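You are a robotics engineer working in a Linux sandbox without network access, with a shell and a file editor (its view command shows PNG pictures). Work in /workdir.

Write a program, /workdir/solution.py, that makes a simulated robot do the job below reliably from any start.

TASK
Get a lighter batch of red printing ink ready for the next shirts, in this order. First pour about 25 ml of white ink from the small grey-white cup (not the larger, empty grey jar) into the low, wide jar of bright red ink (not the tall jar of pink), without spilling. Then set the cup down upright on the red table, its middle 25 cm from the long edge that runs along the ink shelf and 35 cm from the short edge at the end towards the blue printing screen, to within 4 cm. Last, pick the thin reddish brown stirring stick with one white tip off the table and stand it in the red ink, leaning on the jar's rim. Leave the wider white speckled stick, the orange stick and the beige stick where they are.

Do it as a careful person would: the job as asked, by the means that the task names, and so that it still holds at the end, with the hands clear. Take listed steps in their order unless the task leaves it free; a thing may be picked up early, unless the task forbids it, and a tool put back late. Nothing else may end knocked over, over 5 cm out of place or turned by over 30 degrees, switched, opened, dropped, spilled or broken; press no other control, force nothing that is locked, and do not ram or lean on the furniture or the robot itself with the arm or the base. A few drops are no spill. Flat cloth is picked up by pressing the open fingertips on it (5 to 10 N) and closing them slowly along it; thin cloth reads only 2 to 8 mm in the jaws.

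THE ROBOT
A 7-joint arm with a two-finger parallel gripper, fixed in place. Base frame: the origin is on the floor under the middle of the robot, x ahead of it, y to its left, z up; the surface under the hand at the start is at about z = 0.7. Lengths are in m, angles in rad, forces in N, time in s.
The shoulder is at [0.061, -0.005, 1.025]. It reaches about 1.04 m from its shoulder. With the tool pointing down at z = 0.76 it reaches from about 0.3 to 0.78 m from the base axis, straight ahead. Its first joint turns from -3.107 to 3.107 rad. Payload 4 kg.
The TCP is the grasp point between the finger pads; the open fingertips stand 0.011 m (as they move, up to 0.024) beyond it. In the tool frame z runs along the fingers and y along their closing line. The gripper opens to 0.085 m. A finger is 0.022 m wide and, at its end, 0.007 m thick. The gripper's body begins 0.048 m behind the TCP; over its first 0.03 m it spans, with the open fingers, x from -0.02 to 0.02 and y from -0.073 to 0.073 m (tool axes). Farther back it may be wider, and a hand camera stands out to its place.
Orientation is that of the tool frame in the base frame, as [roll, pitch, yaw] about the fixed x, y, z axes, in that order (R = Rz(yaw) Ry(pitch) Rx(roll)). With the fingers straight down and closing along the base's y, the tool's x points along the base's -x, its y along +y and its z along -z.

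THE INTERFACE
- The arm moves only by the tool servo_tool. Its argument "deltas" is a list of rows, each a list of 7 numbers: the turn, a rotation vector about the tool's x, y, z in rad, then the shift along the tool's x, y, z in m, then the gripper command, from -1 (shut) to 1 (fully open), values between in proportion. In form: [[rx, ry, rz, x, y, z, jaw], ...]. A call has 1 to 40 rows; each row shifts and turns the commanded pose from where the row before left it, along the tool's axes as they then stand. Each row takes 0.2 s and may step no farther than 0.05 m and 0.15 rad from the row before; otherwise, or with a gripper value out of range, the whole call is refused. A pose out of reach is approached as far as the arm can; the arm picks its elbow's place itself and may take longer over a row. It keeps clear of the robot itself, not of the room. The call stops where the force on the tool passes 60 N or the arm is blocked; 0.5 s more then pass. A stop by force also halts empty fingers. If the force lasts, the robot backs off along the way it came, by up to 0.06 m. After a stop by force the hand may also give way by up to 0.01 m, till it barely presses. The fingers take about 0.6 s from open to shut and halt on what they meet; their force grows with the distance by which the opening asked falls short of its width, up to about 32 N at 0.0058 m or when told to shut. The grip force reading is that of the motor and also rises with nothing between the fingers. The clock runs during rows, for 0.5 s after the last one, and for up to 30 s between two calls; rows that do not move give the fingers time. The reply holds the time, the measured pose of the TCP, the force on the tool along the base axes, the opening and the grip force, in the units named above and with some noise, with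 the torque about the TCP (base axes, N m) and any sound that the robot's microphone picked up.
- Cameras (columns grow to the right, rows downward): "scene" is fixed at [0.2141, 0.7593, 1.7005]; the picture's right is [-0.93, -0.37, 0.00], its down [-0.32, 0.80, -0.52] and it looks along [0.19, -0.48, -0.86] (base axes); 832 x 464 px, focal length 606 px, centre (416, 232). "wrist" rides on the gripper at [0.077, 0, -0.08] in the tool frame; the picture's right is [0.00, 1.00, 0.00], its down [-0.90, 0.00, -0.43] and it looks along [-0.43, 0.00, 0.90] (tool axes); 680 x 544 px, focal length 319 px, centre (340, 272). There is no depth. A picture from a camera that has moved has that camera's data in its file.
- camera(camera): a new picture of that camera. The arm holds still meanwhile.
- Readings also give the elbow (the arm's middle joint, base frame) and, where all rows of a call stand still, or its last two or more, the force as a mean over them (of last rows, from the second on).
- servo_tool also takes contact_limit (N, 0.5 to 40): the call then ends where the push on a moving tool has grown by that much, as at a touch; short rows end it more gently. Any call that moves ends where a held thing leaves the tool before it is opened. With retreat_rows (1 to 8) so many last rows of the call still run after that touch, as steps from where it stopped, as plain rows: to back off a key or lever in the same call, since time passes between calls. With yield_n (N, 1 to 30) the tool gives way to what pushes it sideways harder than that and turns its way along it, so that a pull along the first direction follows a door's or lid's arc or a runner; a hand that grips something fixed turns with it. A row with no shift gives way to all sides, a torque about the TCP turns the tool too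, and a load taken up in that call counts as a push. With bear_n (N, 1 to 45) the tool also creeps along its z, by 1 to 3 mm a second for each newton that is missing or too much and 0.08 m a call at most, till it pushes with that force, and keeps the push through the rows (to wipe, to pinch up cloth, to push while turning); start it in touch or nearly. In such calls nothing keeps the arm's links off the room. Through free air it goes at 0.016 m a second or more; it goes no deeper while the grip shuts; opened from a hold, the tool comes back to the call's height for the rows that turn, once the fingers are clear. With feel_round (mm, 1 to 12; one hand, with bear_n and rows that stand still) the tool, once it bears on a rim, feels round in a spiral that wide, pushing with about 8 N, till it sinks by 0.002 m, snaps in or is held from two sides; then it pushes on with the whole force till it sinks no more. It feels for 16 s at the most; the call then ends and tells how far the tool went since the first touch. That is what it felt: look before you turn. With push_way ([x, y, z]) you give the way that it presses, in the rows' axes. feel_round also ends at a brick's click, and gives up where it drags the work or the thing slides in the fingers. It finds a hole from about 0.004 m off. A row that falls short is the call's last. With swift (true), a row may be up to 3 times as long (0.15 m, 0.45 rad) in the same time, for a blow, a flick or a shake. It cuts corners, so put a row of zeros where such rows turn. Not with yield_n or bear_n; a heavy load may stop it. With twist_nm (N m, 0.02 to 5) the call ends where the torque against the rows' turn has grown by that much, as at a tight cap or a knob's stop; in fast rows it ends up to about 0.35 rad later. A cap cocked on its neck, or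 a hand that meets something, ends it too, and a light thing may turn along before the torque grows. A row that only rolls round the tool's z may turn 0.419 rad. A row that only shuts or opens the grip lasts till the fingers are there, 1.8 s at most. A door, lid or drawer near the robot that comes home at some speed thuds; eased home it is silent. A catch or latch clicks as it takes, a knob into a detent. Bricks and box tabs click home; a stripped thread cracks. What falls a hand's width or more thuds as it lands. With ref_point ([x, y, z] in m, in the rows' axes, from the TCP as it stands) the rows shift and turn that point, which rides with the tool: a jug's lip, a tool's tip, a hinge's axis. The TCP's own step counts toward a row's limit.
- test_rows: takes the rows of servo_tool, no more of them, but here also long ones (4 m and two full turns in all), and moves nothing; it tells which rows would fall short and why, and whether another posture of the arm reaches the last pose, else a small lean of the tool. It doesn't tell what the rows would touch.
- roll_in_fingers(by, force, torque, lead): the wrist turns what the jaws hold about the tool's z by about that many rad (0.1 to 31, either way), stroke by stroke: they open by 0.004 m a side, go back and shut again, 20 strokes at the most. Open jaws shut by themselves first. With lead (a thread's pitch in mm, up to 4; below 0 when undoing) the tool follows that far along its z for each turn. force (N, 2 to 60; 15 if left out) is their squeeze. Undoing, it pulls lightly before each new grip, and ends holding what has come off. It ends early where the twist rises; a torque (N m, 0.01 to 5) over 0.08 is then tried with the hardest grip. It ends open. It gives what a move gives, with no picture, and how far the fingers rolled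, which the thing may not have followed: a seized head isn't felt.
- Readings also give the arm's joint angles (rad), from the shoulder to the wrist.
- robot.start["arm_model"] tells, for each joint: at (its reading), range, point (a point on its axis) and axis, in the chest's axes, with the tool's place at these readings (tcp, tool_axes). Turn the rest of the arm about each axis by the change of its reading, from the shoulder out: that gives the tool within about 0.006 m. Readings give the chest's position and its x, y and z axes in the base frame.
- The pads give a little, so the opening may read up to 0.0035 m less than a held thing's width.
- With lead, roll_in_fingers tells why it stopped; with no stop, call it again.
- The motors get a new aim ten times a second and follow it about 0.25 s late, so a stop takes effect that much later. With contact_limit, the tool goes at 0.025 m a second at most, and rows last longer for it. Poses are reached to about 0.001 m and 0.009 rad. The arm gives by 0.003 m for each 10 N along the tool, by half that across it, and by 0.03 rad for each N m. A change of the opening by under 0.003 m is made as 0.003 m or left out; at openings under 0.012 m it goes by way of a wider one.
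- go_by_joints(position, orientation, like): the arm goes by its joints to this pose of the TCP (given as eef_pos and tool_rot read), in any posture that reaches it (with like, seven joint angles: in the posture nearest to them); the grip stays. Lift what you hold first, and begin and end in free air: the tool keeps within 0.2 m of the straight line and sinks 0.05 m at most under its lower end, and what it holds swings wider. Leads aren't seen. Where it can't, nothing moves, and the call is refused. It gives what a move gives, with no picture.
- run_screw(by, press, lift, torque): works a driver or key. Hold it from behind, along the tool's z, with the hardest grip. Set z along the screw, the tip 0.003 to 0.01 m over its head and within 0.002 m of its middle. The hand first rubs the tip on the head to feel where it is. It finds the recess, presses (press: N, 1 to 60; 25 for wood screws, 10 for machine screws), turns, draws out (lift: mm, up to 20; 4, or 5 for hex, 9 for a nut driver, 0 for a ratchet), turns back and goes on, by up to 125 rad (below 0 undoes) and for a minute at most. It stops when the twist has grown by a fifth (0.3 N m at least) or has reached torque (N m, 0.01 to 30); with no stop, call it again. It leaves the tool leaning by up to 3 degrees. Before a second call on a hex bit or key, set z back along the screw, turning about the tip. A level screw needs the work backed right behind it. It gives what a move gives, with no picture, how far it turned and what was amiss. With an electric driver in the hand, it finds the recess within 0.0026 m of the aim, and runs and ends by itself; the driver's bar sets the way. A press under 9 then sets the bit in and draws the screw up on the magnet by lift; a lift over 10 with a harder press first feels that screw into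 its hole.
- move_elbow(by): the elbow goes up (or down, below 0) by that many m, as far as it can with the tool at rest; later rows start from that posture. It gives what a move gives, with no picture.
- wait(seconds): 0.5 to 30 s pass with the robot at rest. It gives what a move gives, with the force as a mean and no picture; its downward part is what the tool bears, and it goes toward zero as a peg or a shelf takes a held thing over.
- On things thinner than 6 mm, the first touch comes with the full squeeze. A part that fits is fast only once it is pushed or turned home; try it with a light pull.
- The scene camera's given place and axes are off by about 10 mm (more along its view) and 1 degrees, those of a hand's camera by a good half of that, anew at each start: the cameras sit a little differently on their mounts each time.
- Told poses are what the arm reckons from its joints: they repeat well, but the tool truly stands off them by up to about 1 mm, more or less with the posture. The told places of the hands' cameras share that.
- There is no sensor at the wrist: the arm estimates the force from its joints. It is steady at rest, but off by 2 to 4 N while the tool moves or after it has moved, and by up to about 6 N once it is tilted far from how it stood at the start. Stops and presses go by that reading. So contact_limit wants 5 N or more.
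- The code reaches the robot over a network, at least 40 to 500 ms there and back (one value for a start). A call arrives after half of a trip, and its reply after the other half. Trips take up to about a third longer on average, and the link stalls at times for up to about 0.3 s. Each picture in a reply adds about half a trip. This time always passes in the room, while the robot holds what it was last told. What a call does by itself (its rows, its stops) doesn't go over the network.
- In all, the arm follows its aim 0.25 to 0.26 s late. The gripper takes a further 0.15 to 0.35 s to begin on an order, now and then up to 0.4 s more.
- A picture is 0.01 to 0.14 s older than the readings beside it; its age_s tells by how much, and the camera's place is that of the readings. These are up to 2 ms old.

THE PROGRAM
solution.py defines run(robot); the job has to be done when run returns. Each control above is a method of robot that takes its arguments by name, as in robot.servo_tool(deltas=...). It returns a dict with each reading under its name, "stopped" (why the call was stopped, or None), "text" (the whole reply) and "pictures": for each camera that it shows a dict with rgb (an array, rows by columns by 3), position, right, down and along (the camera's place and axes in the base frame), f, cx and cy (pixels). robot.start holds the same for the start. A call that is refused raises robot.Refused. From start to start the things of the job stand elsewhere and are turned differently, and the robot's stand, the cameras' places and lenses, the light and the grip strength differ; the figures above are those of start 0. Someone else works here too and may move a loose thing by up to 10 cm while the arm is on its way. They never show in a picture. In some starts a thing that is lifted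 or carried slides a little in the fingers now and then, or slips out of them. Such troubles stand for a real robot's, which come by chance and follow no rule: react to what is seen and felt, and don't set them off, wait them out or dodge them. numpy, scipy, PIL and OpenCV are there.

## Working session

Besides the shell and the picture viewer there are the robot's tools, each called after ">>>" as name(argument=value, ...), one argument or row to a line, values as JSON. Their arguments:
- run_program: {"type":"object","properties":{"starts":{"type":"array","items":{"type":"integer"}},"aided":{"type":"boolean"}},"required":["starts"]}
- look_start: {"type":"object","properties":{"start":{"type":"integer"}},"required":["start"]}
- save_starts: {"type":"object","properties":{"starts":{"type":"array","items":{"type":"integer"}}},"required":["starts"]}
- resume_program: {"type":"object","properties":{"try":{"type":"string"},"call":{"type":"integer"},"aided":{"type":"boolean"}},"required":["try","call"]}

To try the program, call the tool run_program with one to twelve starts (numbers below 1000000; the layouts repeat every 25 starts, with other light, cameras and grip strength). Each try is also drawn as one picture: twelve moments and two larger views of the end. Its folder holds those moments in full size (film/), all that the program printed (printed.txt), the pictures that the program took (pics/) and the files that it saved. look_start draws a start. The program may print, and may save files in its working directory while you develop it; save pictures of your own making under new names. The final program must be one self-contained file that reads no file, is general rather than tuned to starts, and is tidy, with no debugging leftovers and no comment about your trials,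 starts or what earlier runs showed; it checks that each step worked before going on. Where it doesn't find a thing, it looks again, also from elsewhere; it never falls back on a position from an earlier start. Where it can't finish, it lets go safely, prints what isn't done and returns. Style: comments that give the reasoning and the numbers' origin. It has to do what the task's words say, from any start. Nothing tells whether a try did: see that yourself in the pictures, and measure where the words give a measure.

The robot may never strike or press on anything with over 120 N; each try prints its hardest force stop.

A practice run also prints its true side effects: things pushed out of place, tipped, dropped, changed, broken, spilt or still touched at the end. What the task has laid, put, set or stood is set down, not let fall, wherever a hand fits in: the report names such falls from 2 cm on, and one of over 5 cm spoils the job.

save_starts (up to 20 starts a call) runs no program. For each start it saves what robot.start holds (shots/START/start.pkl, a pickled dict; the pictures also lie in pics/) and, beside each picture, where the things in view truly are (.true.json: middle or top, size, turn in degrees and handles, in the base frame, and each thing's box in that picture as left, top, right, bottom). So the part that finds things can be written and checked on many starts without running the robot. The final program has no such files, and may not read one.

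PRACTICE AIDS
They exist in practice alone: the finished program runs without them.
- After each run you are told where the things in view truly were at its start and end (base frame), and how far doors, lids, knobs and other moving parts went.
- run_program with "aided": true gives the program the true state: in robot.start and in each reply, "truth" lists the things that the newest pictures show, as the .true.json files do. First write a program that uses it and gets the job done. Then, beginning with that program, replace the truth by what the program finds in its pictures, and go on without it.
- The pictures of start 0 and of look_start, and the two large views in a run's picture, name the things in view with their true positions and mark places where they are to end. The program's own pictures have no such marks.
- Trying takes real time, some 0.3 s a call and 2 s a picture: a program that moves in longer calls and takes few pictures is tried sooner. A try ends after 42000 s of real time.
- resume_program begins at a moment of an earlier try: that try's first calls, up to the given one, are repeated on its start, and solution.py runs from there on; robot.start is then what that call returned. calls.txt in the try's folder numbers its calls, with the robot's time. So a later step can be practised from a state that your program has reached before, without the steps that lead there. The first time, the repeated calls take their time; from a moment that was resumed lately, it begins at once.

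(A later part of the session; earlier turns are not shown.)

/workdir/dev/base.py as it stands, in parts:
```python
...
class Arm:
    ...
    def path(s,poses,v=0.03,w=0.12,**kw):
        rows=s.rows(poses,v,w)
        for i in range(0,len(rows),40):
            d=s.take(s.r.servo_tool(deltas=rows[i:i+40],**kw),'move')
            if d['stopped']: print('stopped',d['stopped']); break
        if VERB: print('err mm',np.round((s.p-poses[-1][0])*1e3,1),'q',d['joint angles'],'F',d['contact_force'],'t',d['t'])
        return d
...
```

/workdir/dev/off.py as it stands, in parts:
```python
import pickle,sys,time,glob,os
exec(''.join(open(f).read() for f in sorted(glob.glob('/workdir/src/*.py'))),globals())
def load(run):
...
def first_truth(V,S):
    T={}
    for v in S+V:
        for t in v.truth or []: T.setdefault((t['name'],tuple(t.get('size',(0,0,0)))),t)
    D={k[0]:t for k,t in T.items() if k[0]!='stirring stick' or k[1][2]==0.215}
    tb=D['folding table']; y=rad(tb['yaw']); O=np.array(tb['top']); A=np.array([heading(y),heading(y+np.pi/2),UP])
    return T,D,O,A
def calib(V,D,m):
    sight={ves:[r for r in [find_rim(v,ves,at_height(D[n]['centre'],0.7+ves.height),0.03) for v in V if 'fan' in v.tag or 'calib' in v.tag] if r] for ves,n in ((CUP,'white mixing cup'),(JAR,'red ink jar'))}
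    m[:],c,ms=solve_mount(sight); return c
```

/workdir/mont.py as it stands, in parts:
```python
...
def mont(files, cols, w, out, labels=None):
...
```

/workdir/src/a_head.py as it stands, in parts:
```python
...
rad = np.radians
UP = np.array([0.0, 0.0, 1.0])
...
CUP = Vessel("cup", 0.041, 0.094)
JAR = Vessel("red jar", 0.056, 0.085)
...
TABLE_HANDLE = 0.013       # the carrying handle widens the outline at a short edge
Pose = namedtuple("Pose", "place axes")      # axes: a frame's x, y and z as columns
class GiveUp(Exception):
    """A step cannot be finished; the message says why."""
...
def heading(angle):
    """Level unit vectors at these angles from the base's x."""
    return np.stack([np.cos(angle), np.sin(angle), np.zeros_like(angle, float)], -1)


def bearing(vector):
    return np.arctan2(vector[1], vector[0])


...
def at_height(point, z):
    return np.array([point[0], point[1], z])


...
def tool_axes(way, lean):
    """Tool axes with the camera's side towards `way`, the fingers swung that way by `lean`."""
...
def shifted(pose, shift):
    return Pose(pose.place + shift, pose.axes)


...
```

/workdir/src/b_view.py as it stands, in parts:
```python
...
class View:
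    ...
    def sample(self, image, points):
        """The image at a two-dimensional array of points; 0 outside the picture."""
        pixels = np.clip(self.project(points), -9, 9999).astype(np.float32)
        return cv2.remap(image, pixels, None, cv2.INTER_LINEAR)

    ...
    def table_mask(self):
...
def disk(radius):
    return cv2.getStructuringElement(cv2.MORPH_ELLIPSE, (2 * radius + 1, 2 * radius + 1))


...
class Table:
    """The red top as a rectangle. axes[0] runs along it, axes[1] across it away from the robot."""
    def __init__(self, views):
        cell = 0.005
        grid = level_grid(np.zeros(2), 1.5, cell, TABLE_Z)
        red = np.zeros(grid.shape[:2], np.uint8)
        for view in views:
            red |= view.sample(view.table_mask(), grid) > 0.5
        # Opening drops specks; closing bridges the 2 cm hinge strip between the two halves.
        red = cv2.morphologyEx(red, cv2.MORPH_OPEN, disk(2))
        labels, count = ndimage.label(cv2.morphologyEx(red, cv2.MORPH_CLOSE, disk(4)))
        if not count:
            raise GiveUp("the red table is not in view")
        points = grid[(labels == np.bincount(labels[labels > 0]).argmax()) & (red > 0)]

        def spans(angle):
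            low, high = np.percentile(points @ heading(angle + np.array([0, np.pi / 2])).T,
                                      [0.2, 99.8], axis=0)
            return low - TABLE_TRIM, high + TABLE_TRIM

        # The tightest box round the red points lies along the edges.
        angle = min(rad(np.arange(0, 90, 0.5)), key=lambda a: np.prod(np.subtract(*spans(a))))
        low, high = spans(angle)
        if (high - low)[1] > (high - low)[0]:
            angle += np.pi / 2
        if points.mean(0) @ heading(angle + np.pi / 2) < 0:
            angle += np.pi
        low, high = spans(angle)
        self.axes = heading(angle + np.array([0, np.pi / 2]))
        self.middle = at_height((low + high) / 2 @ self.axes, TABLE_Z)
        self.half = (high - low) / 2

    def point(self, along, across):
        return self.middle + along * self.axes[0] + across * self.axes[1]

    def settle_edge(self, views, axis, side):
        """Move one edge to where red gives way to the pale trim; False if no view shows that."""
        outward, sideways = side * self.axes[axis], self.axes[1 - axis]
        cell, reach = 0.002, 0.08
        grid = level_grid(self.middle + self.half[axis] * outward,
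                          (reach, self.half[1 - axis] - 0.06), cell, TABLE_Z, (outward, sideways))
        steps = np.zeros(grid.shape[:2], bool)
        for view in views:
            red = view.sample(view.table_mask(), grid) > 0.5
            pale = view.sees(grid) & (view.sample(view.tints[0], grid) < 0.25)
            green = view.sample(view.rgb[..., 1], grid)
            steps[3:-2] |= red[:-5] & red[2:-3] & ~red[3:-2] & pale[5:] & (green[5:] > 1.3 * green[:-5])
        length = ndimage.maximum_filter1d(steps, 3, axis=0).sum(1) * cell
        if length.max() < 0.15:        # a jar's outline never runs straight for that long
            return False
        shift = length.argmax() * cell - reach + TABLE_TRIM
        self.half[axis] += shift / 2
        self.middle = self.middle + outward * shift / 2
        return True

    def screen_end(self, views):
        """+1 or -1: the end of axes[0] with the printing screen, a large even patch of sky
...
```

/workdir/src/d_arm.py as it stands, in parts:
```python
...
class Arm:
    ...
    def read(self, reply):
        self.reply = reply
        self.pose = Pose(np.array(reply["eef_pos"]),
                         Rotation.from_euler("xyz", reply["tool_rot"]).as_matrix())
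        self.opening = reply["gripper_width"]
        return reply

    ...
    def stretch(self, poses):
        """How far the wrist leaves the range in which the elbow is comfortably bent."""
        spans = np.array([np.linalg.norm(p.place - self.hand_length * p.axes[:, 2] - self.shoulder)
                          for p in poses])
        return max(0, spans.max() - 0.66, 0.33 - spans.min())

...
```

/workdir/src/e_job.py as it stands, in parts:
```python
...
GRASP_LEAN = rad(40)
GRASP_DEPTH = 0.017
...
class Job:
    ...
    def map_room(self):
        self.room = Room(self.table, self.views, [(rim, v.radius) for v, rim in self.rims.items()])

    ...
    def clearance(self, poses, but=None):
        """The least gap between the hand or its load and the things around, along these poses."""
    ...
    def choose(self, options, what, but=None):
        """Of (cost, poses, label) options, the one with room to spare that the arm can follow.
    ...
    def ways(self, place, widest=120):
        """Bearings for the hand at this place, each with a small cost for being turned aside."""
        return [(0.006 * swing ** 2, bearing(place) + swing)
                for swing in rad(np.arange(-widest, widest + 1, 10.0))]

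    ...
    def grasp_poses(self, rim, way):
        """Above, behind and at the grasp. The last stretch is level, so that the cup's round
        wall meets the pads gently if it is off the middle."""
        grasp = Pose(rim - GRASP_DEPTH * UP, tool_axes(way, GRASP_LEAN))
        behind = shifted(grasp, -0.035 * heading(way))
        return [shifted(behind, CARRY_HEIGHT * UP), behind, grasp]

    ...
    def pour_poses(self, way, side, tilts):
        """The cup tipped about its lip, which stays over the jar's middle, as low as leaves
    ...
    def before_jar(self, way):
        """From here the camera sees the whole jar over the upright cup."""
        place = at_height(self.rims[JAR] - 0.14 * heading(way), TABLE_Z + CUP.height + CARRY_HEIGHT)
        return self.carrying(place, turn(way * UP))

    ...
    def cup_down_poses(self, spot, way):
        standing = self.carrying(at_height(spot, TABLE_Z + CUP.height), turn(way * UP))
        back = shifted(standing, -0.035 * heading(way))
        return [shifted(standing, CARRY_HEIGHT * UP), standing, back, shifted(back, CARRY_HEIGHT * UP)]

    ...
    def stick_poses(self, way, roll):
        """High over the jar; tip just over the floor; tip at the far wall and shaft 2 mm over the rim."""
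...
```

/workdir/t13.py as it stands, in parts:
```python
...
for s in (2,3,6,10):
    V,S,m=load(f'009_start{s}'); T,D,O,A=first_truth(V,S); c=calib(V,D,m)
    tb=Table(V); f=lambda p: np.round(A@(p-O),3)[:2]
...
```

View /workdir/v/a.png

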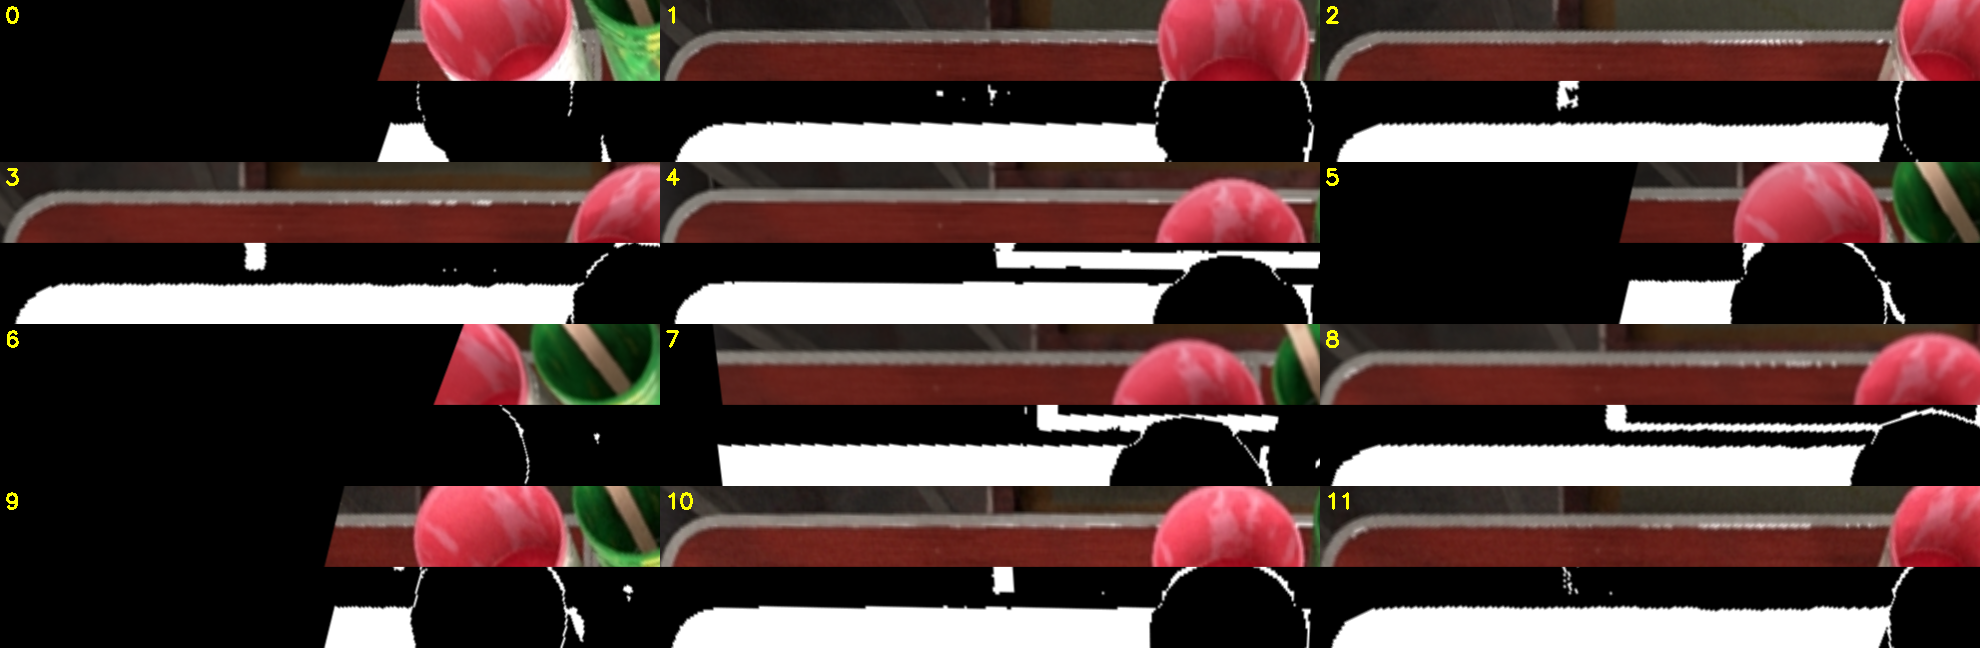

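```bash
cd /workdir && cat > dev/ed.py <<'E'
def sub(p,a,b,n=1):
    s=open(p).read(); assert s.count(a)>=1,(p,a); open(p,'w').write(s.replace(a,b) if n==0 else s.replace(a,b,n))
def cut(p,a,b,new):
    s=open(p).read(); i=s.index(a); j=s.index(b,i) if b else len(s); open(p,'w').write(s[:i]+new+s[j:])
A_,B_,C_,D_,E_=['/workdir/src/'+n for n in ('a_head.py','b_view.py','c_sense.py','d_arm.py','e_job.py')]
E
python - <<'E'
import sys; sys.path.insert(0,'dev')
from ed import *
cut(B_,'        red = np.zeros(grid.shape[:2], np.uint8)','        def spans','''        red = np.zeros(grid.shape[:2], bool)
        for view in views:
            # In one picture the trim parts the top from other reddish things, which are
            # narrower than 7 cm or cover less than 20 by 20 cm.
            mask = (view.sample(view.table_mask(), grid) > 0.5).astype(np.uint8)
            labels, _ = ndimage.label(cv2.morphologyEx(mask, cv2.MORPH_OPEN, disk(7)))
            red |= (labels > 0) & (np.bincount(labels.ravel())[labels] * cell ** 2 > 0.04)
        if not red.any():
            raise GiveUp("the red table is not in view")
        points = grid[red]

''')
sub(B_,'cell, reach = 0.002, 0.08','cell, reach = 0.002, 0.12')
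E
cat > t14.py <<'E'
import sys; sys.path.insert(0,'dev')
from off import *
from mont import mont
ims=[]
CYL=[(-0.156,0.25,.055,.155),(-0.047,0.277,.045,.16),(0.055,0.318,.049,.155),(-0.365,0.173,.05,.131),(0.184,0.303,.054,.058),(-0.475,-0.08,.055,.095),(-0.6,0.18,.05,.17),(0.333,0.142,.05,.205),(0.342,0.333,.06,.126),(-0.285,-0.148,.06,.036)]
def true_gap(P,O,A):
    q=(P-O)@A.T; g=[np.hypot(np.maximum(np.hypot(q[...,0]-u,q[...,1]-v)-r,0),np.maximum(q[...,2]-h,0)) for u,v,r,h in CYL]
    for c,yaw,tilt,L,r in (((0.156,0.27,0.057),-131,58,0.19,0.008),((-0.057,0.288,0.111),134,25,0.235,0.007)):
        d=np.sin(rad(tilt))*heading(rad(yaw))+np.cos(rad(tilt))*UP
        t=np.clip((q-c)@d,-L/2,L/2); g.append(np.linalg.norm(q-c-t[...,None]*d,axis=-1)-r)
    return np.min(g,0)
class FA(Arm):
    def __init__(s): s.shoulder=np.array([0.061,-0.005,1.025]); s.hand_length=0.31
    def reaches(s,p): return True
for s in [0,2,3,4,5,6,7,8,9,10,11,12]:
    V,S,m=load(f'009_start{s}'); T,D,O,A=first_truth(V,S); f=lambda p: np.round(A@(p-O),3)[:2]
    t0=Table([S[0],V[0]]); t1=Table(V[:6]); c=calib(V,D,m); tb=Table(V)
    print(s,'coarse',f(t0.middle),f(t1.point(*t1.half)),f(t1.point(*-t1.half)),'fine',f(tb.point(*tb.half)),f(tb.point(*-tb.half)),round(np.degrees(bearing(tb.axes[0])-bearing(A[0])),2),[tb.settle_edge(V,a,sd) for a,sd in((0,1),(1,1))],f(tb.point(*tb.half)),'screen',[tb.screen_end([v]) for v in V[:6]])
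    j=Job.__new__(Job); j.arm=FA(); j.rims=c; j.table=tb; j.views=V; j.load=None; j.map_room(); j.route=lambda p:[p]
    R=j.room
    H=((R.distance==0)*np.arange(1,R.distance.shape[2]+1)).max(-1)
    ims.append(cv2.applyColorMap(np.clip(H.T[::-1][10:-12,10:-10]*10,0,255).astype(np.uint8),cv2.COLORMAP_JET))
    class TR: gap=staticmethod(lambda P:true_gap(P,O,A))
    def rep(what,options,but=None):
        try: poses,lab=j.choose(options,what,but)
        except GiveUp as e: print('    ',what,'NONE'); return
        c1=j.clearance(poses,but); j.room=TR; c2=j.clearance(poses,but); j.room=R
        lab=lab if isinstance(lab,tuple) else (lab,)
        print('    ',what,[int(np.degrees(l-(bearing(poses[1].place) if i==0 else 0))) for i,l in enumerate(lab) if np.ndim(l)==0],'room',round(c1*1e3),'true',round(c2*1e3),'stretch',round(j.arm.stretch(poses)*1e3),end='')
    rim=c[CUP]; rep('take',[(cost,j.grasp_poses(rim,w)+[shifted(j.grasp_poses(rim,w)[2],.11*UP)],w) for cost,w in j.ways(rim)],CUP)
    j.load=CUP; j.hold=Pose(-GRASP_DEPTH*UP,tool_axes(0,GRASP_LEAN))
    rep('pour',[(cost+0.01*abs(side),[j.before_jar(w)]+j.pour_poses(w,side,rad(np.arange(0,91,15.))),(w,side)) for cost,w in j.ways(c[JAR]) for side in rad([0,-20,20,-40,40])],JAR)
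    spot=tb.point(tb.half[0]+TABLE_HANDLE-.35,tb.half[1]-.25); rep('down',[(cost,j.cup_down_poses(spot,w),w) for cost,w in j.ways(spot,90)])
    j.rims[CUP]=at_height(spot,.794); j.load='stick'; j.hold=Pose(np.array([-.16,0,.025]),tool_axes(0,0))
    rep('stick',[(0.2*cost+0.02*abs(roll),j.stick_poses(w,roll),(w,roll)) for cost,w in j.ways(c[JAR],140) for roll in rad([0,-25,25])],JAR); print()
mont(ims,4,480,'v/a.png')
E
python t14.py
```

```text
0 coarse [0.044 0.049] [0.474 0.37 ] [-0.748 -0.207] fine [0.465 0.367] [-0.734 -0.208] -1.5 [True, True] [0.465 0.367] screen [0, 1, 1, 0, 0, 0]
     take NONE
     pour [84, 0] room 29 true 58 stretch 0     down [0] room 32 true 35 stretch 0     stick [-134, 0] room 25 true 40 stretch 0
2 coarse [-0.132  0.073] [0.477 0.376] [-0.751 -0.208] fine [0.461 0.374] [-0.728 -0.213] -1.0 [True, True] [0.463 0.376] screen [0, 0, 1, 0, 0, 0]
     take [122] room 3 true 53 stretch 32     pour NONE
     down [0] room 22 true 24 stretch 0     stick [105, -25] room 38 true 39 stretch 0
3 coarse [-0.331 -0.71 ] [0.456 0.387] [-0.734 -0.216] fine [0.466 0.369] [-0.735 -0.205] -1.5 [True, True] [0.466 0.367] screen [0, 0, 0, 0, 1, 1]
     take [105] room 26 true 33 stretch 0     pour [54, 20] room 35 true 65 stretch 0     down [0] room 20 true 35 stretch 0     stick [-33, 0] room 35 true 78 stretch 0
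4 coarse [-0.135  0.108] [0.472 0.372] [-0.743 -0.205] fine [0.463 0.368] [-0.734 -0.208] -1.5 [True, True] [0.465 0.37 ] screen [0, 0, 0, 0, 0, 0]
     take NONE
     pour NONE
     down [29] room 15 true 15 stretch 0     stick [142, 0] room 27 true 27 stretch 0
5 coarse [-0.113  0.071] [0.456 0.374] [-0.739 -0.212] fine [0.46  0.366] [-0.733 -0.204] -1.5 [True, True] [0.46  0.366] screen [0, 0, 0, 0, 1, 1]
     take [74] room 30 true 74 stretch 0     pour [84, 20] room 25 true 62 stretch 0     down [30] room 34 true 34 stretch 0     stick [124, 0] room 30 true 30 stretch 0
6 coarse [0.15  0.045] [0.47  0.351] [-0.728 -0.215] fine [0.466 0.368] [-0.735 -0.21 ] -1.5 [True, True] [0.466 0.368] screen [0, 1, 1, 0, 0, 0]
     take [42] room 20 true 29 stretch 0     pour [54, 0] room 32 true 45 stretch 0     down [0] room 21 true 30 stretch 0     stick [0, 0] room 40 true 88 stretch 0
7 coarse [-0.165  0.068] [0.485 0.379] [-0.74  -0.201] fine [0.461 0.377] [-0.734 -0.213] -1.0 [True, True] [0.463 0.377] screen [1, 1, 1, 0, 0, 0]
     take [113] room 28 true 32 stretch 0     pour [83, 40] room 23 true 50 stretch 0     down [39] room 29 true 28 stretch 0     stick [-43, 25] room 33 true 33 stretch 0
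8 coarse [0.033 0.07 ] [0.472 0.372] [-0.73  -0.211] fine [0.458 0.374] [-0.736 -0.211] -1.0 [True, True] [0.46  0.376] screen [0, 1, 1, 0, 0, 0]
     take [84] room 28 true 99 stretch 0     pour [93, 20] room 25 true 79 stretch 0     down [0] room 27 true 28 stretch 0     stick [-32, 25] room 44 true 47 stretch 0
9 coarse [-0.621 -0.402] [0.459 0.369] [-0.725 -0.207] fine [0.459 0.374] [-0.731 -0.212] -1.0 [True, True] [0.462 0.376] screen [0, 1, 1, 0, 0, 0]
     take [-62] room 20 true 28 stretch 0     pour [34, 40] room 30 true 34 stretch 0     down [0] room 8 true 15 stretch 0     stick [-95, 0] room 35 true 35 stretch 0
10 coarse [-0.136  0.055] [0.469 0.363] [-0.748 -0.214] fine [0.462 0.374] [-0.733 -0.213] -1.0 [True, True] [0.464 0.378] screen [1, 1, 1, 0, 0, 0]
     take NONE
     pour [54, 20] room 26 true 45 stretch 0     down [0] room 1 true 28 stretch 0     stick [-86, 0] room 25 true 49 stretch 0
11 coarse [-0.127  0.078] [0.472 0.379] [-0.736 -0.209] fine [0.466 0.373] [-0.739 -0.209] -1.5 [True, True] [0.47  0.373] screen [0, 1, 1, 0, 0, 0]
     take [123] room 30 true 64 stretch 0     pour [73, 40] room 8 true 31 stretch 0     down [20] room 10 true 11 stretch 0     stick [-74, 25] room 22 true 22 stretch 0
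12 coarse [-0.126  0.054] [0.459 0.375] [-0.749 -0.217] fine [0.461 0.382] [-0.739 -0.212] -1.0 [True, True] [0.463 0.384] screen [0, 1, 1, 0, 0, 0]
     take [42] room 37 true 38 stretch 0     pour [33, 40] room 47 true 68 stretch 0     down [29] room 6 true 11 stretch 0     stick [-95, 0] room 35 true 38 stretch 0
```

View /workdir/v/a.png

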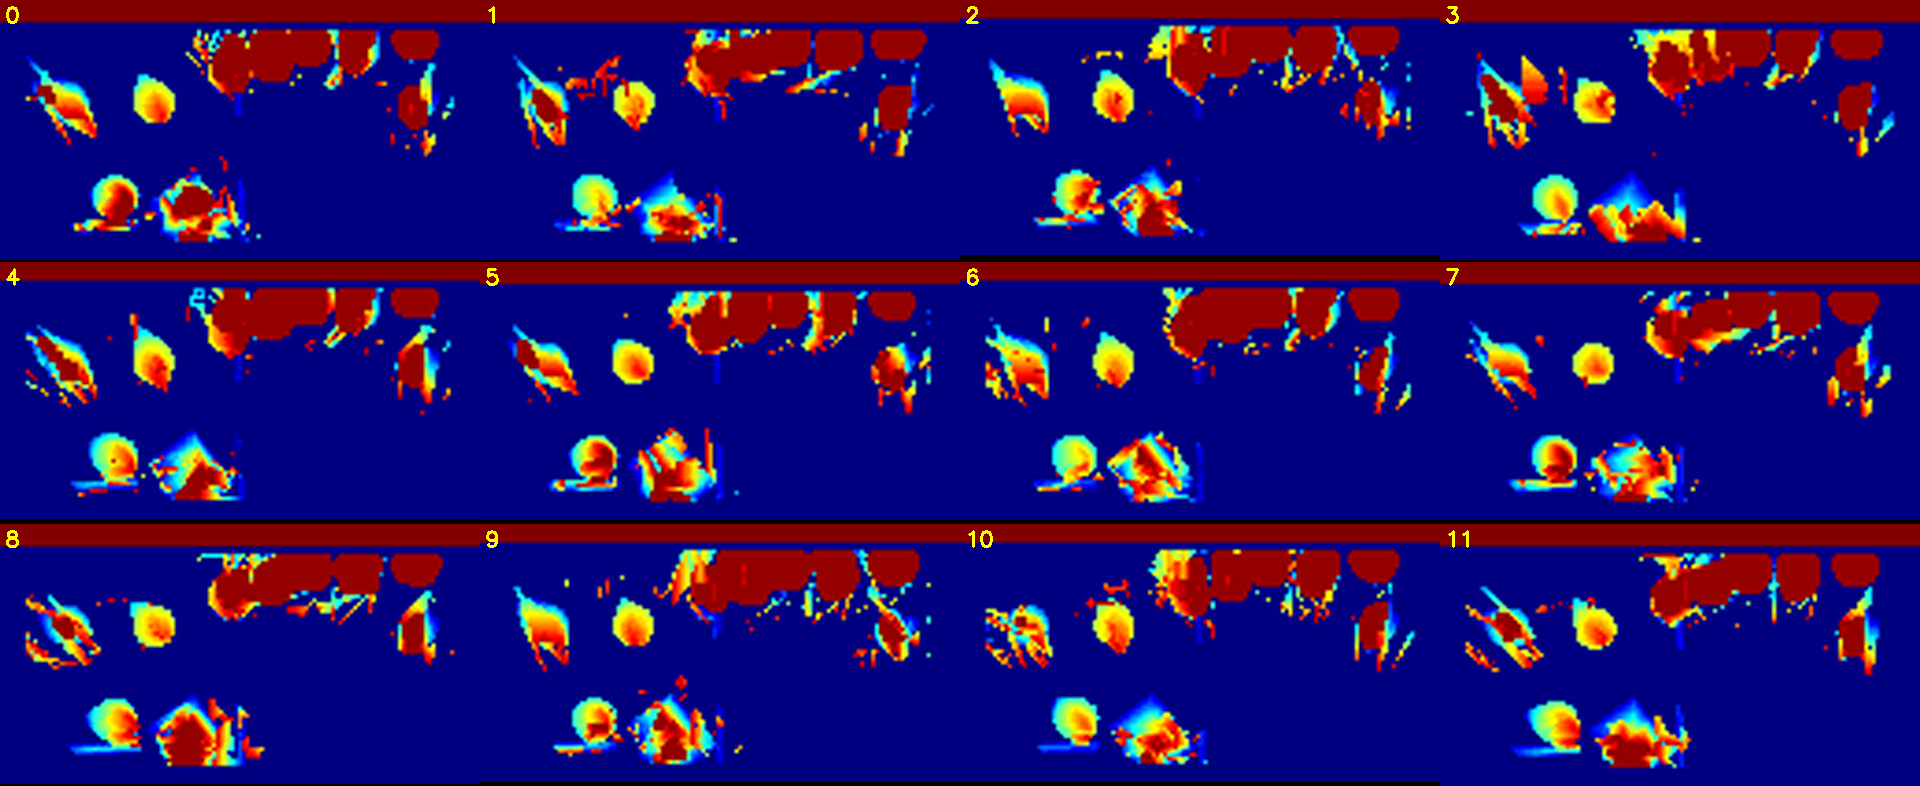

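```bash
cd /workdir && ls && wc -l src/*.py dev/*.py && cat src/a_head.py src/b_view.py
```

```text
__pycache__
dev
mk.sh
mont.py
pics
runs
shots
show.py
solution.py
src
start0
t1.py
t10.py
t11.py
t12.py
t13.py
t14.py
t2.py
t3.py
t4.py
t5.py
t6.py
t7.py
t8.py
t9.py
tr.py
v
  108 src/a_head.py
  293 src/b_view.py
  145 src/c_sense.py
  114 src/d_arm.py
  484 src/e_job.py
   45 dev/base.py
   22 dev/e1.py
   41 dev/e2.py
   41 dev/e3.py
   42 dev/e4.py
   23 dev/e5.py
    5 dev/ed.py
   24 dev/off.py
   25 dev/vis0.py
   72 dev/wrap.py
    4 dev/x_survey.py
 1488 total
"""Pour 25 ml of white ink into the red ink, set the cup down, stand the stick in the jar.

All things are found with the hand camera. Its mounting error is solved for from several
views of the two rims, because the open jaws clear the cup by only 2 mm a side.
Lengths are in m, in the base frame, unless a name or comment says otherwise.
"""
from collections import namedtuple
from functools import cached_property

import cv2
import numpy as np
from scipy import ndimage
from scipy.optimize import least_squares
from scipy.spatial.transform import Rotation

rad = np.radians
UP = np.array([0.0, 0.0, 1.0])

# From the task's words.
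TABLE_Z = 0.70
DOSE_ML = 25.0
FROM_SHELF_EDGE = 0.25
FROM_SCREEN_EDGE = 0.35

# The things' own measures: outer radius of the rim and its height over the table.
Vessel = namedtuple("Vessel", "name radius height")
CUP = Vessel("cup", 0.041, 0.094)
JAR = Vessel("red jar", 0.056, 0.085)
CUP_BORE = 0.0385          # inner radius
JAR_BORE = 0.054           # inner radius at the rim
JAR_FLOOR = 0.004          # inner floor over the table
CUP_DEPTH = 0.09           # inner floor under the rim
STICK_LENGTH = 0.215
STICK_TIP = 0.078          # length of its white part
STICK_WIDTH = 0.011
STICK_THICKNESS = 0.004
TABLE_TRIM = 0.012         # pale metal strip round the red top
TABLE_HANDLE = 0.013       # the carrying handle widens the outline at a short edge

Pose = namedtuple("Pose", "place axes")      # axes: a frame's x, y and z as columns


class GiveUp(Exception):
    """A step cannot be finished; the message says why."""


def unit(vector):
    return vector / np.linalg.norm(vector)


def heading(angle):
    """Level unit vectors at these angles from the base's x."""
    return np.stack([np.cos(angle), np.sin(angle), np.zeros_like(angle, float)], -1)


def bearing(vector):
    return np.arctan2(vector[1], vector[0])


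def wrap(angle):
    return (angle + np.pi) % (2 * np.pi) - np.pi


def at_height(point, z):
    return np.array([point[0], point[1], z])


def level_distance(a, b):
    return np.hypot(a[0] - b[0], a[1] - b[1])


def tool_axes(way, lean):
    """Tool axes with the camera's side towards `way`, the fingers swung that way by `lean`."""
    x = np.cos(lean) * heading(way) + np.sin(lean) * UP
    z = np.sin(lean) * heading(way) - np.cos(lean) * UP
    return np.column_stack([x, np.cross(z, x), z])




def turn(rotation_vector):
    return Rotation.from_rotvec(rotation_vector).as_matrix()


def tipped(towards, angle):
    """The turn that tips an upright thing over towards this bearing."""
    return turn(angle * heading(towards + np.pi / 2))


def shifted(pose, shift):
    return Pose(pose.place + shift, pose.axes)


def relative(pose, frame):
    """`pose` as seen from `frame`."""
    return Pose((pose.place - frame.place) @ frame.axes, frame.axes.T @ pose.axes)


def between(poses, step, angle):
    """The path through these poses, after the first, in steps of at most this length and angle."""
    path = []
    for start, end in zip(poses, poses[1:]):
        shift = end.place - start.place
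        twist = Rotation.from_matrix(end.axes @ start.axes.T).as_rotvec()
        count = int(max(np.linalg.norm(shift) / step, np.linalg.norm(twist) / angle) - 1e-6) + 1
        path += [Pose(start.place + share * shift, turn(share * twist) @ start.axes)
                 for share in np.arange(1, count + 1) / count]
    return path
# ---------------------------------------------------------------- pictures

class View:
    """One picture with its camera. `mount` is the camera's error (shift and turn in its own
    axes); hand views share one array, so a better estimate improves the earlier ones too."""

    def __init__(self, picture, mount):
        self.rgb = np.asarray(picture["rgb"], np.float32)
        self.told_place = np.array(picture["position"], float)
        axes = np.column_stack([picture["right"], picture["down"], picture["along"]])
        self.told_axes = Rotation.from_matrix(axes).as_matrix()
        self.focal = picture["f"]
        self.middle = np.array([picture["cx"], picture["cy"]]) - 0.5
        self.mount = mount
        self.open = np.ones(self.rgb.shape[:2], np.float32)   # 0 where the hand is in the way

    def pose(self, mount=None):
        mount = self.mount if mount is None else mount
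        return (self.told_place + self.told_axes @ mount[:3],
                self.told_axes @ Rotation.from_rotvec(mount[3:]).as_matrix())

    def project(self, points):
        place, axes = self.pose()
        local = (points - place) @ axes
        return self.middle + self.focal * local[..., :2] / np.maximum(local[..., 2:], 1e-3)

    def rays(self, pixels, mount=None):
        place, axes = self.pose(mount)
        flat = (pixels - self.middle) / self.focal
        return place, np.concatenate([flat, np.ones_like(flat[..., :1])], -1) @ axes.T

    def cast(self, pixels, z, mount=None):
        """Where these pixels' rays meet the level plane at height z."""
        place, rays = self.rays(pixels, mount)
        return place + rays * (z - place[2]) / np.minimum(rays[..., 2:], -1e-3)

    def sample(self, image, points):
        """The image at a two-dimensional array of points; 0 outside the picture."""
        pixels = np.clip(self.project(points), -9, 9999).astype(np.float32)
        return cv2.remap(image, pixels, None, cv2.INTER_LINEAR)

    def sees(self, points):
        return self.sample(self.open, points) > 0.99

    def hide(self, points):
        """Mark the outline of these points as covered."""
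        pixels = np.clip(self.project(points), -3000, 3000).astype(np.int32)
        cv2.fillConvexPoly(self.open, cv2.convexHull(pixels), 0)

    @cached_property
    def tints(self):
        """Redness and yellowness as logarithms of colour ratios, which shade leaves alone."""
        red, green, blue = np.log(cv2.GaussianBlur(self.rgb, (0, 0), 0.7) + 1).transpose(2, 0, 1)
        return red - (green + blue) / 2, green - blue

    def table_mask(self):
        # The red top has redness 0.6 to 1.25 (less in glare) and yellowness near 0.13 of that.
        # Red ink is far redder, pink has negative yellowness, wood and orange have much more.
        redness, yellowness = self.tints
        excess = yellowness - 0.13 * redness
        mask = (redness > 0.35) & (redness < 1.45) & (excess > -0.1) & (excess < 0.2)
        return (mask & (self.rgb[..., 0] > 40)).astype(np.float32)


def level_grid(middle, half, cell, z, axes=np.eye(3)):
    """Points of a level grid; its first index runs along axes[0], its second along axes[1]."""
    first, second = (np.arange(-h, h + cell / 2, cell) for h in np.broadcast_to(half, 2))
    return at_height(middle, z) + first[:, None, None] * axes[0] + second[None, :, None] * axes[1]


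def disk(radius):
    return cv2.getStructuringElement(cv2.MORPH_ELLIPSE, (2 * radius + 1, 2 * radius + 1))


def correlate(image, kernel):
    return cv2.filter2D(image.astype(np.float32), -1, kernel.astype(np.float32),
                        borderType=cv2.BORDER_CONSTANT)


# ---------------------------------------------------------------- the table

class Table:
    """The red top as a rectangle. axes[0] runs along it, axes[1] across it away from the robot."""

    def __init__(self, views):
        cell = 0.005
        grid = level_grid(np.zeros(2), 1.5, cell, TABLE_Z)
        red = np.zeros(grid.shape[:2], bool)
        for view in views:
            # In one picture the trim parts the top from other reddish things, which are
            # narrower than 7 cm or cover less than 20 by 20 cm.
            mask = (view.sample(view.table_mask(), grid) > 0.5).astype(np.uint8)
            labels, _ = ndimage.label(cv2.morphologyEx(mask, cv2.MORPH_OPEN, disk(7)))
            red |= (labels > 0) & (np.bincount(labels.ravel())[labels] * cell ** 2 > 0.04)
        if not red.any():
            raise GiveUp("the red table is not in view")
        points = grid[red]

        def spans(angle):
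            low, high = np.percentile(points @ heading(angle + np.array([0, np.pi / 2])).T,
                                      [0.2, 99.8], axis=0)
            return low - TABLE_TRIM, high + TABLE_TRIM

        # The tightest box round the red points lies along the edges.
        angle = min(rad(np.arange(0, 90, 0.5)), key=lambda a: np.prod(np.subtract(*spans(a))))
        low, high = spans(angle)
        if (high - low)[1] > (high - low)[0]:
            angle += np.pi / 2
        if points.mean(0) @ heading(angle + np.pi / 2) < 0:
            angle += np.pi
        low, high = spans(angle)
        self.axes = heading(angle + np.array([0, np.pi / 2]))
        self.middle = at_height((low + high) / 2 @ self.axes, TABLE_Z)
        self.half = (high - low) / 2

    def point(self, along, across):
        return self.middle + along * self.axes[0] + across * self.axes[1]

    def settle_edge(self, views, axis, side):
        """Move one edge to where red gives way to the pale trim; False if no view shows that."""
        outward, sideways = side * self.axes[axis], self.axes[1 - axis]
        cell, reach = 0.002, 0.12
        grid = level_grid(self.middle + self.half[axis] * outward,
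                          (reach, self.half[1 - axis] - 0.06), cell, TABLE_Z, (outward, sideways))
        steps = np.zeros(grid.shape[:2], bool)
        for view in views:
            red = view.sample(view.table_mask(), grid) > 0.5
            pale = view.sees(grid) & (view.sample(view.tints[0], grid) < 0.25)
            green = view.sample(view.rgb[..., 1], grid)
            steps[3:-2] |= red[:-5] & red[2:-3] & ~red[3:-2] & pale[5:] & (green[5:] > 1.3 * green[:-5])
        length = ndimage.maximum_filter1d(steps, 3, axis=0).sum(1) * cell
        if length.max() < 0.15:        # a jar's outline never runs straight for that long
            return False
        shift = length.argmax() * cell - reach + TABLE_TRIM
        self.half[axis] += shift / 2
        self.middle = self.middle + outward * shift / 2
        return True

    def screen_end(self, views):
        """+1 or -1: the end of axes[0] with the printing screen, a large even patch of sky
        blue (the blue jar is darker, the floor greyer, the rags are ragged); 0 if unseen."""
        best, end = 0, 0
        for view in views:
            redness, yellowness = view.tints
            green = view.rgb[..., 1]
            rough = cv2.blur(abs(green - cv2.GaussianBlur(green, (0, 0), 2)), (7, 7))
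            blue = (redness < -0.18) & (redness > -0.8) & (yellowness < -0.08) & (yellowness > -0.4)
            blue = (blue & (green > 70) & (rough < 3)).astype(np.uint8)
            labels, count = ndimage.label(cv2.morphologyEx(blue, cv2.MORPH_OPEN, disk(5)))
            for label in range(1, count + 1):
                pixels = np.argwhere(labels == label)[:, ::-1]
                along = (view.cast(pixels.mean(0), TABLE_Z) - self.middle) @ self.axes[0]
                if len(pixels) > max(best, 600) and abs(along) > self.half[0]:
                    best, end = len(pixels), int(np.sign(along))
        return end


# ---------------------------------------------------------------- rims

def rim_scores(view, vessel, grid, cell):
    """For each grid point, how well the vessel's mouth fits there (0 to 1), and the share of
    its rim that is in sight. It needs edges along a ring of its radius, and its colour inside."""
    patch = np.log(view.sample(view.rgb, grid) + 30)
    seen = cv2.erode(view.sees(grid).astype(np.uint8), disk(1))
    first, second = (ndimage.gaussian_filter(patch, (1, 1, 0), order=order)
                     for order in ((1, 0, 0), (0, 1, 0)))
    # Doubling the edge's angle makes light-to-dark and dark-to-light count alike.
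    twice = ((first + 1j * second) ** 2).sum(-1) / ((first ** 2 + second ** 2).sum(-1) + 0.03 ** 2)
    reach = int(vessel.radius / cell) + 3
    steps = np.arange(-reach, reach + 1) * cell
    offsets = steps[:, None] + 1j * steps[None]
    ring = np.exp(-0.5 * ((abs(offsets) - vessel.radius) / 0.0015) ** 2)
    ring /= ring.sum()
    share = correlate(seen, ring)
    edges = (correlate(twice.real * seen, ring * np.cos(2 * np.angle(offsets)))
             + correlate(twice.imag * seen, ring * np.sin(2 * np.angle(offsets))))

    inside = abs(offsets) < vessel.radius - 0.004

    def part(colour):
        return (correlate(view.sample(colour.astype(np.float32), grid) * seen, inside)
                / (correlate(seen, inside) + 1))

    redness, yellowness = view.tints
    if vessel is CUP:
        colour = part((abs(redness) < 0.2) & (abs(yellowness) < 0.15) & (view.rgb[..., 1] > 45)) ** 2
    else:
        # Glare and white ink may bleach much of the red ink. The jar's inner wall has a
        # redness over 2.1, which nothing in the pink jar reaches.
        red = yellowness < 0.12
        colour = (np.minimum(part(red & (redness > 1.2)) / 0.35, 1)
                  * np.minimum(0.4 + part(red & (redness > 2.1)) / 0.1, 1))
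    return np.clip(edges, 0, 1) / np.maximum(share, 0.5) * colour, share


def rim_candidates(views, vessel, middle, half, axes=np.eye(3)):
    """Likely places of the rim's middle, best first. Only at its true height do views agree."""
    cell = 0.002
    grid = level_grid(middle, np.add(half, vessel.radius), cell, TABLE_Z + vessel.height, axes)
    total, weight = 0, 0.3
    for view in views:
        score, share = rim_scores(view, vessel, grid, cell)
        # Until the camera's mounting error is known, views may disagree by about 1 cm.
        slack = disk(5 if len(views) > 1 else 0)
        total, weight = total + cv2.dilate(score, slack) * (share > 0.6), weight + (share > 0.6)
    score = cv2.GaussianBlur((total / weight).astype(np.float32), (0, 0), 2 if len(views) > 1 else 0.5)
    peaks = np.argwhere((score == ndimage.maximum_filter(score, 41)) & (score > 0.15))
    return [(score[i, j], grid[i, j]) for i, j in sorted(peaks, key=lambda p: -score[tuple(p)])[:3]]


def rim_contrast(view, vessel):
    """An image in which the rim is brighter than whatever lies behind it."""
    red, green, blue = view.rgb.transpose(2, 0, 1)
    return (green + blue) / 2 if vessel is CUP else red - green / 2


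def strongest_fall(view, image, points):
    """Along each row of points, the pixel where the image falls most steeply, and how steeply."""
    fall = -ndimage.gaussian_filter1d(view.sample(image, points), 3, axis=1, order=1)
    index = fall.argmax(1)
    rows = np.arange(len(points))
    return view.project(points[rows, index]), fall[rows, index]


Rim = namedtuple("Rim", "view pixels middle radius")


def trace_rim(view, vessel, guess):
    """Fit the rim's outer edge near `guess`, at its height; None if no clean circle is there."""
    circle = np.array([guess[0], guess[1], vessel.radius])
    for width in (0.006, 0.003):
        middle = at_height(circle, guess[2])
        outward = heading(rad(np.arange(0, 360, 3.0)))
        # Where the camera looks at the outer wall, the rim has no clean outline.
        outward = outward[outward @ (view.pose()[0] - middle) < vessel.radius + 0.01]
        points = middle + (circle[2] + np.linspace(-width, width, 61))[:, None] * outward[:, None]
        points = points[view.sees(points).all(1)]
        if len(points) < 35:
            return None
        pixels, _ = strongest_fall(view, rim_contrast(view, vessel), points)
        found = view.cast(pixels, guess[2])[:, :2]

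        def misses(c):
            return np.append(np.linalg.norm(found - c[:2], axis=1) - c[2], c[2] - vessel.radius)

        circle = least_squares(misses, circle, loss="cauchy", f_scale=0.0005).x
    good = abs(misses(circle)[:-1]) < 0.0008
    if good.mean() < 0.6 or abs(circle[2] / vessel.radius - 1) > 0.1:
        return None
    return Rim(view, pixels[good], at_height(circle, guess[2]), circle[2])


def find_rim(view, vessel, near, half=0.13):
    """The rim within `half` of `near`; the default covers a thing that was moved by 10 cm."""
    for score, place in rim_candidates([view], vessel, near, half):
        rim = trace_rim(view, vessel, at_height(place, near[2])) if score > 0.25 else None
        if rim:
            return rim
    return None


def solve_mount(sightings):
    """The hand camera's mounting error, from each vessel's rims as seen from several sides.
    Returns it, and for each vessel its rim's middle and the median miss of each sighting."""
    def misses(x):
        return {vessel: [np.linalg.norm((rim.view.cast(rim.pixels, c[2], x[:6]) - c[:3])[:, :2], axis=1) - c[3]
                         for rim in rims]
                for (vessel, rims), c in zip(sightings.items(), x[6:].reshape(-1, 4))}

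    start = np.concatenate([np.zeros(6)] + [[*rims[-1].middle[:2], TABLE_Z + vessel.height, vessel.radius]
                                            for vessel, rims in sightings.items()])
    # The told error is some 6 mm and 0.6 degrees; an edge point is good to about 0.4 mm.
    spread = np.array([0.006] * 3 + [0.012] * 3 + [1, 1, 0.002, 0.001] * len(sightings))
    x = least_squares(lambda x: np.concatenate(sum(misses(x).values(), []) + [0.0004 * (x - start) / spread]),
                      start, loss="soft_l1", f_scale=0.0004, x_scale=0.001).x
    return (x[:6], dict(zip(sightings, x[6:].reshape(-1, 4)[:, :3])),
            {vessel: [np.median(abs(m)) for m in each] for vessel, each in misses(x).items()})


def hide_hand(view, place, axes, opening):
    """Mark the fingers and the palm in a hand view, from the gripper's told measures."""
    def box(half_x, ys, z):
        return [(x, y, z) for x in (-half_x, half_x) for y in ys]

    tip = 0.026 - 0.15 * opening
    parts = [box(0.023, (-0.075, 0.075), -0.046) + box(0.023, (-0.075, 0.075), -0.06)]
    for side in (-1, 1):
        parts.append(box(0.013, side * (opening / 2 + np.array([-0.002, 0.01])), tip)
                     + box(0.021, side * (opening / 2 + np.array([-0.008, 0.035])), -0.04))
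    for part in parts:
        view.hide(place + np.array(part) @ axes.T)
```

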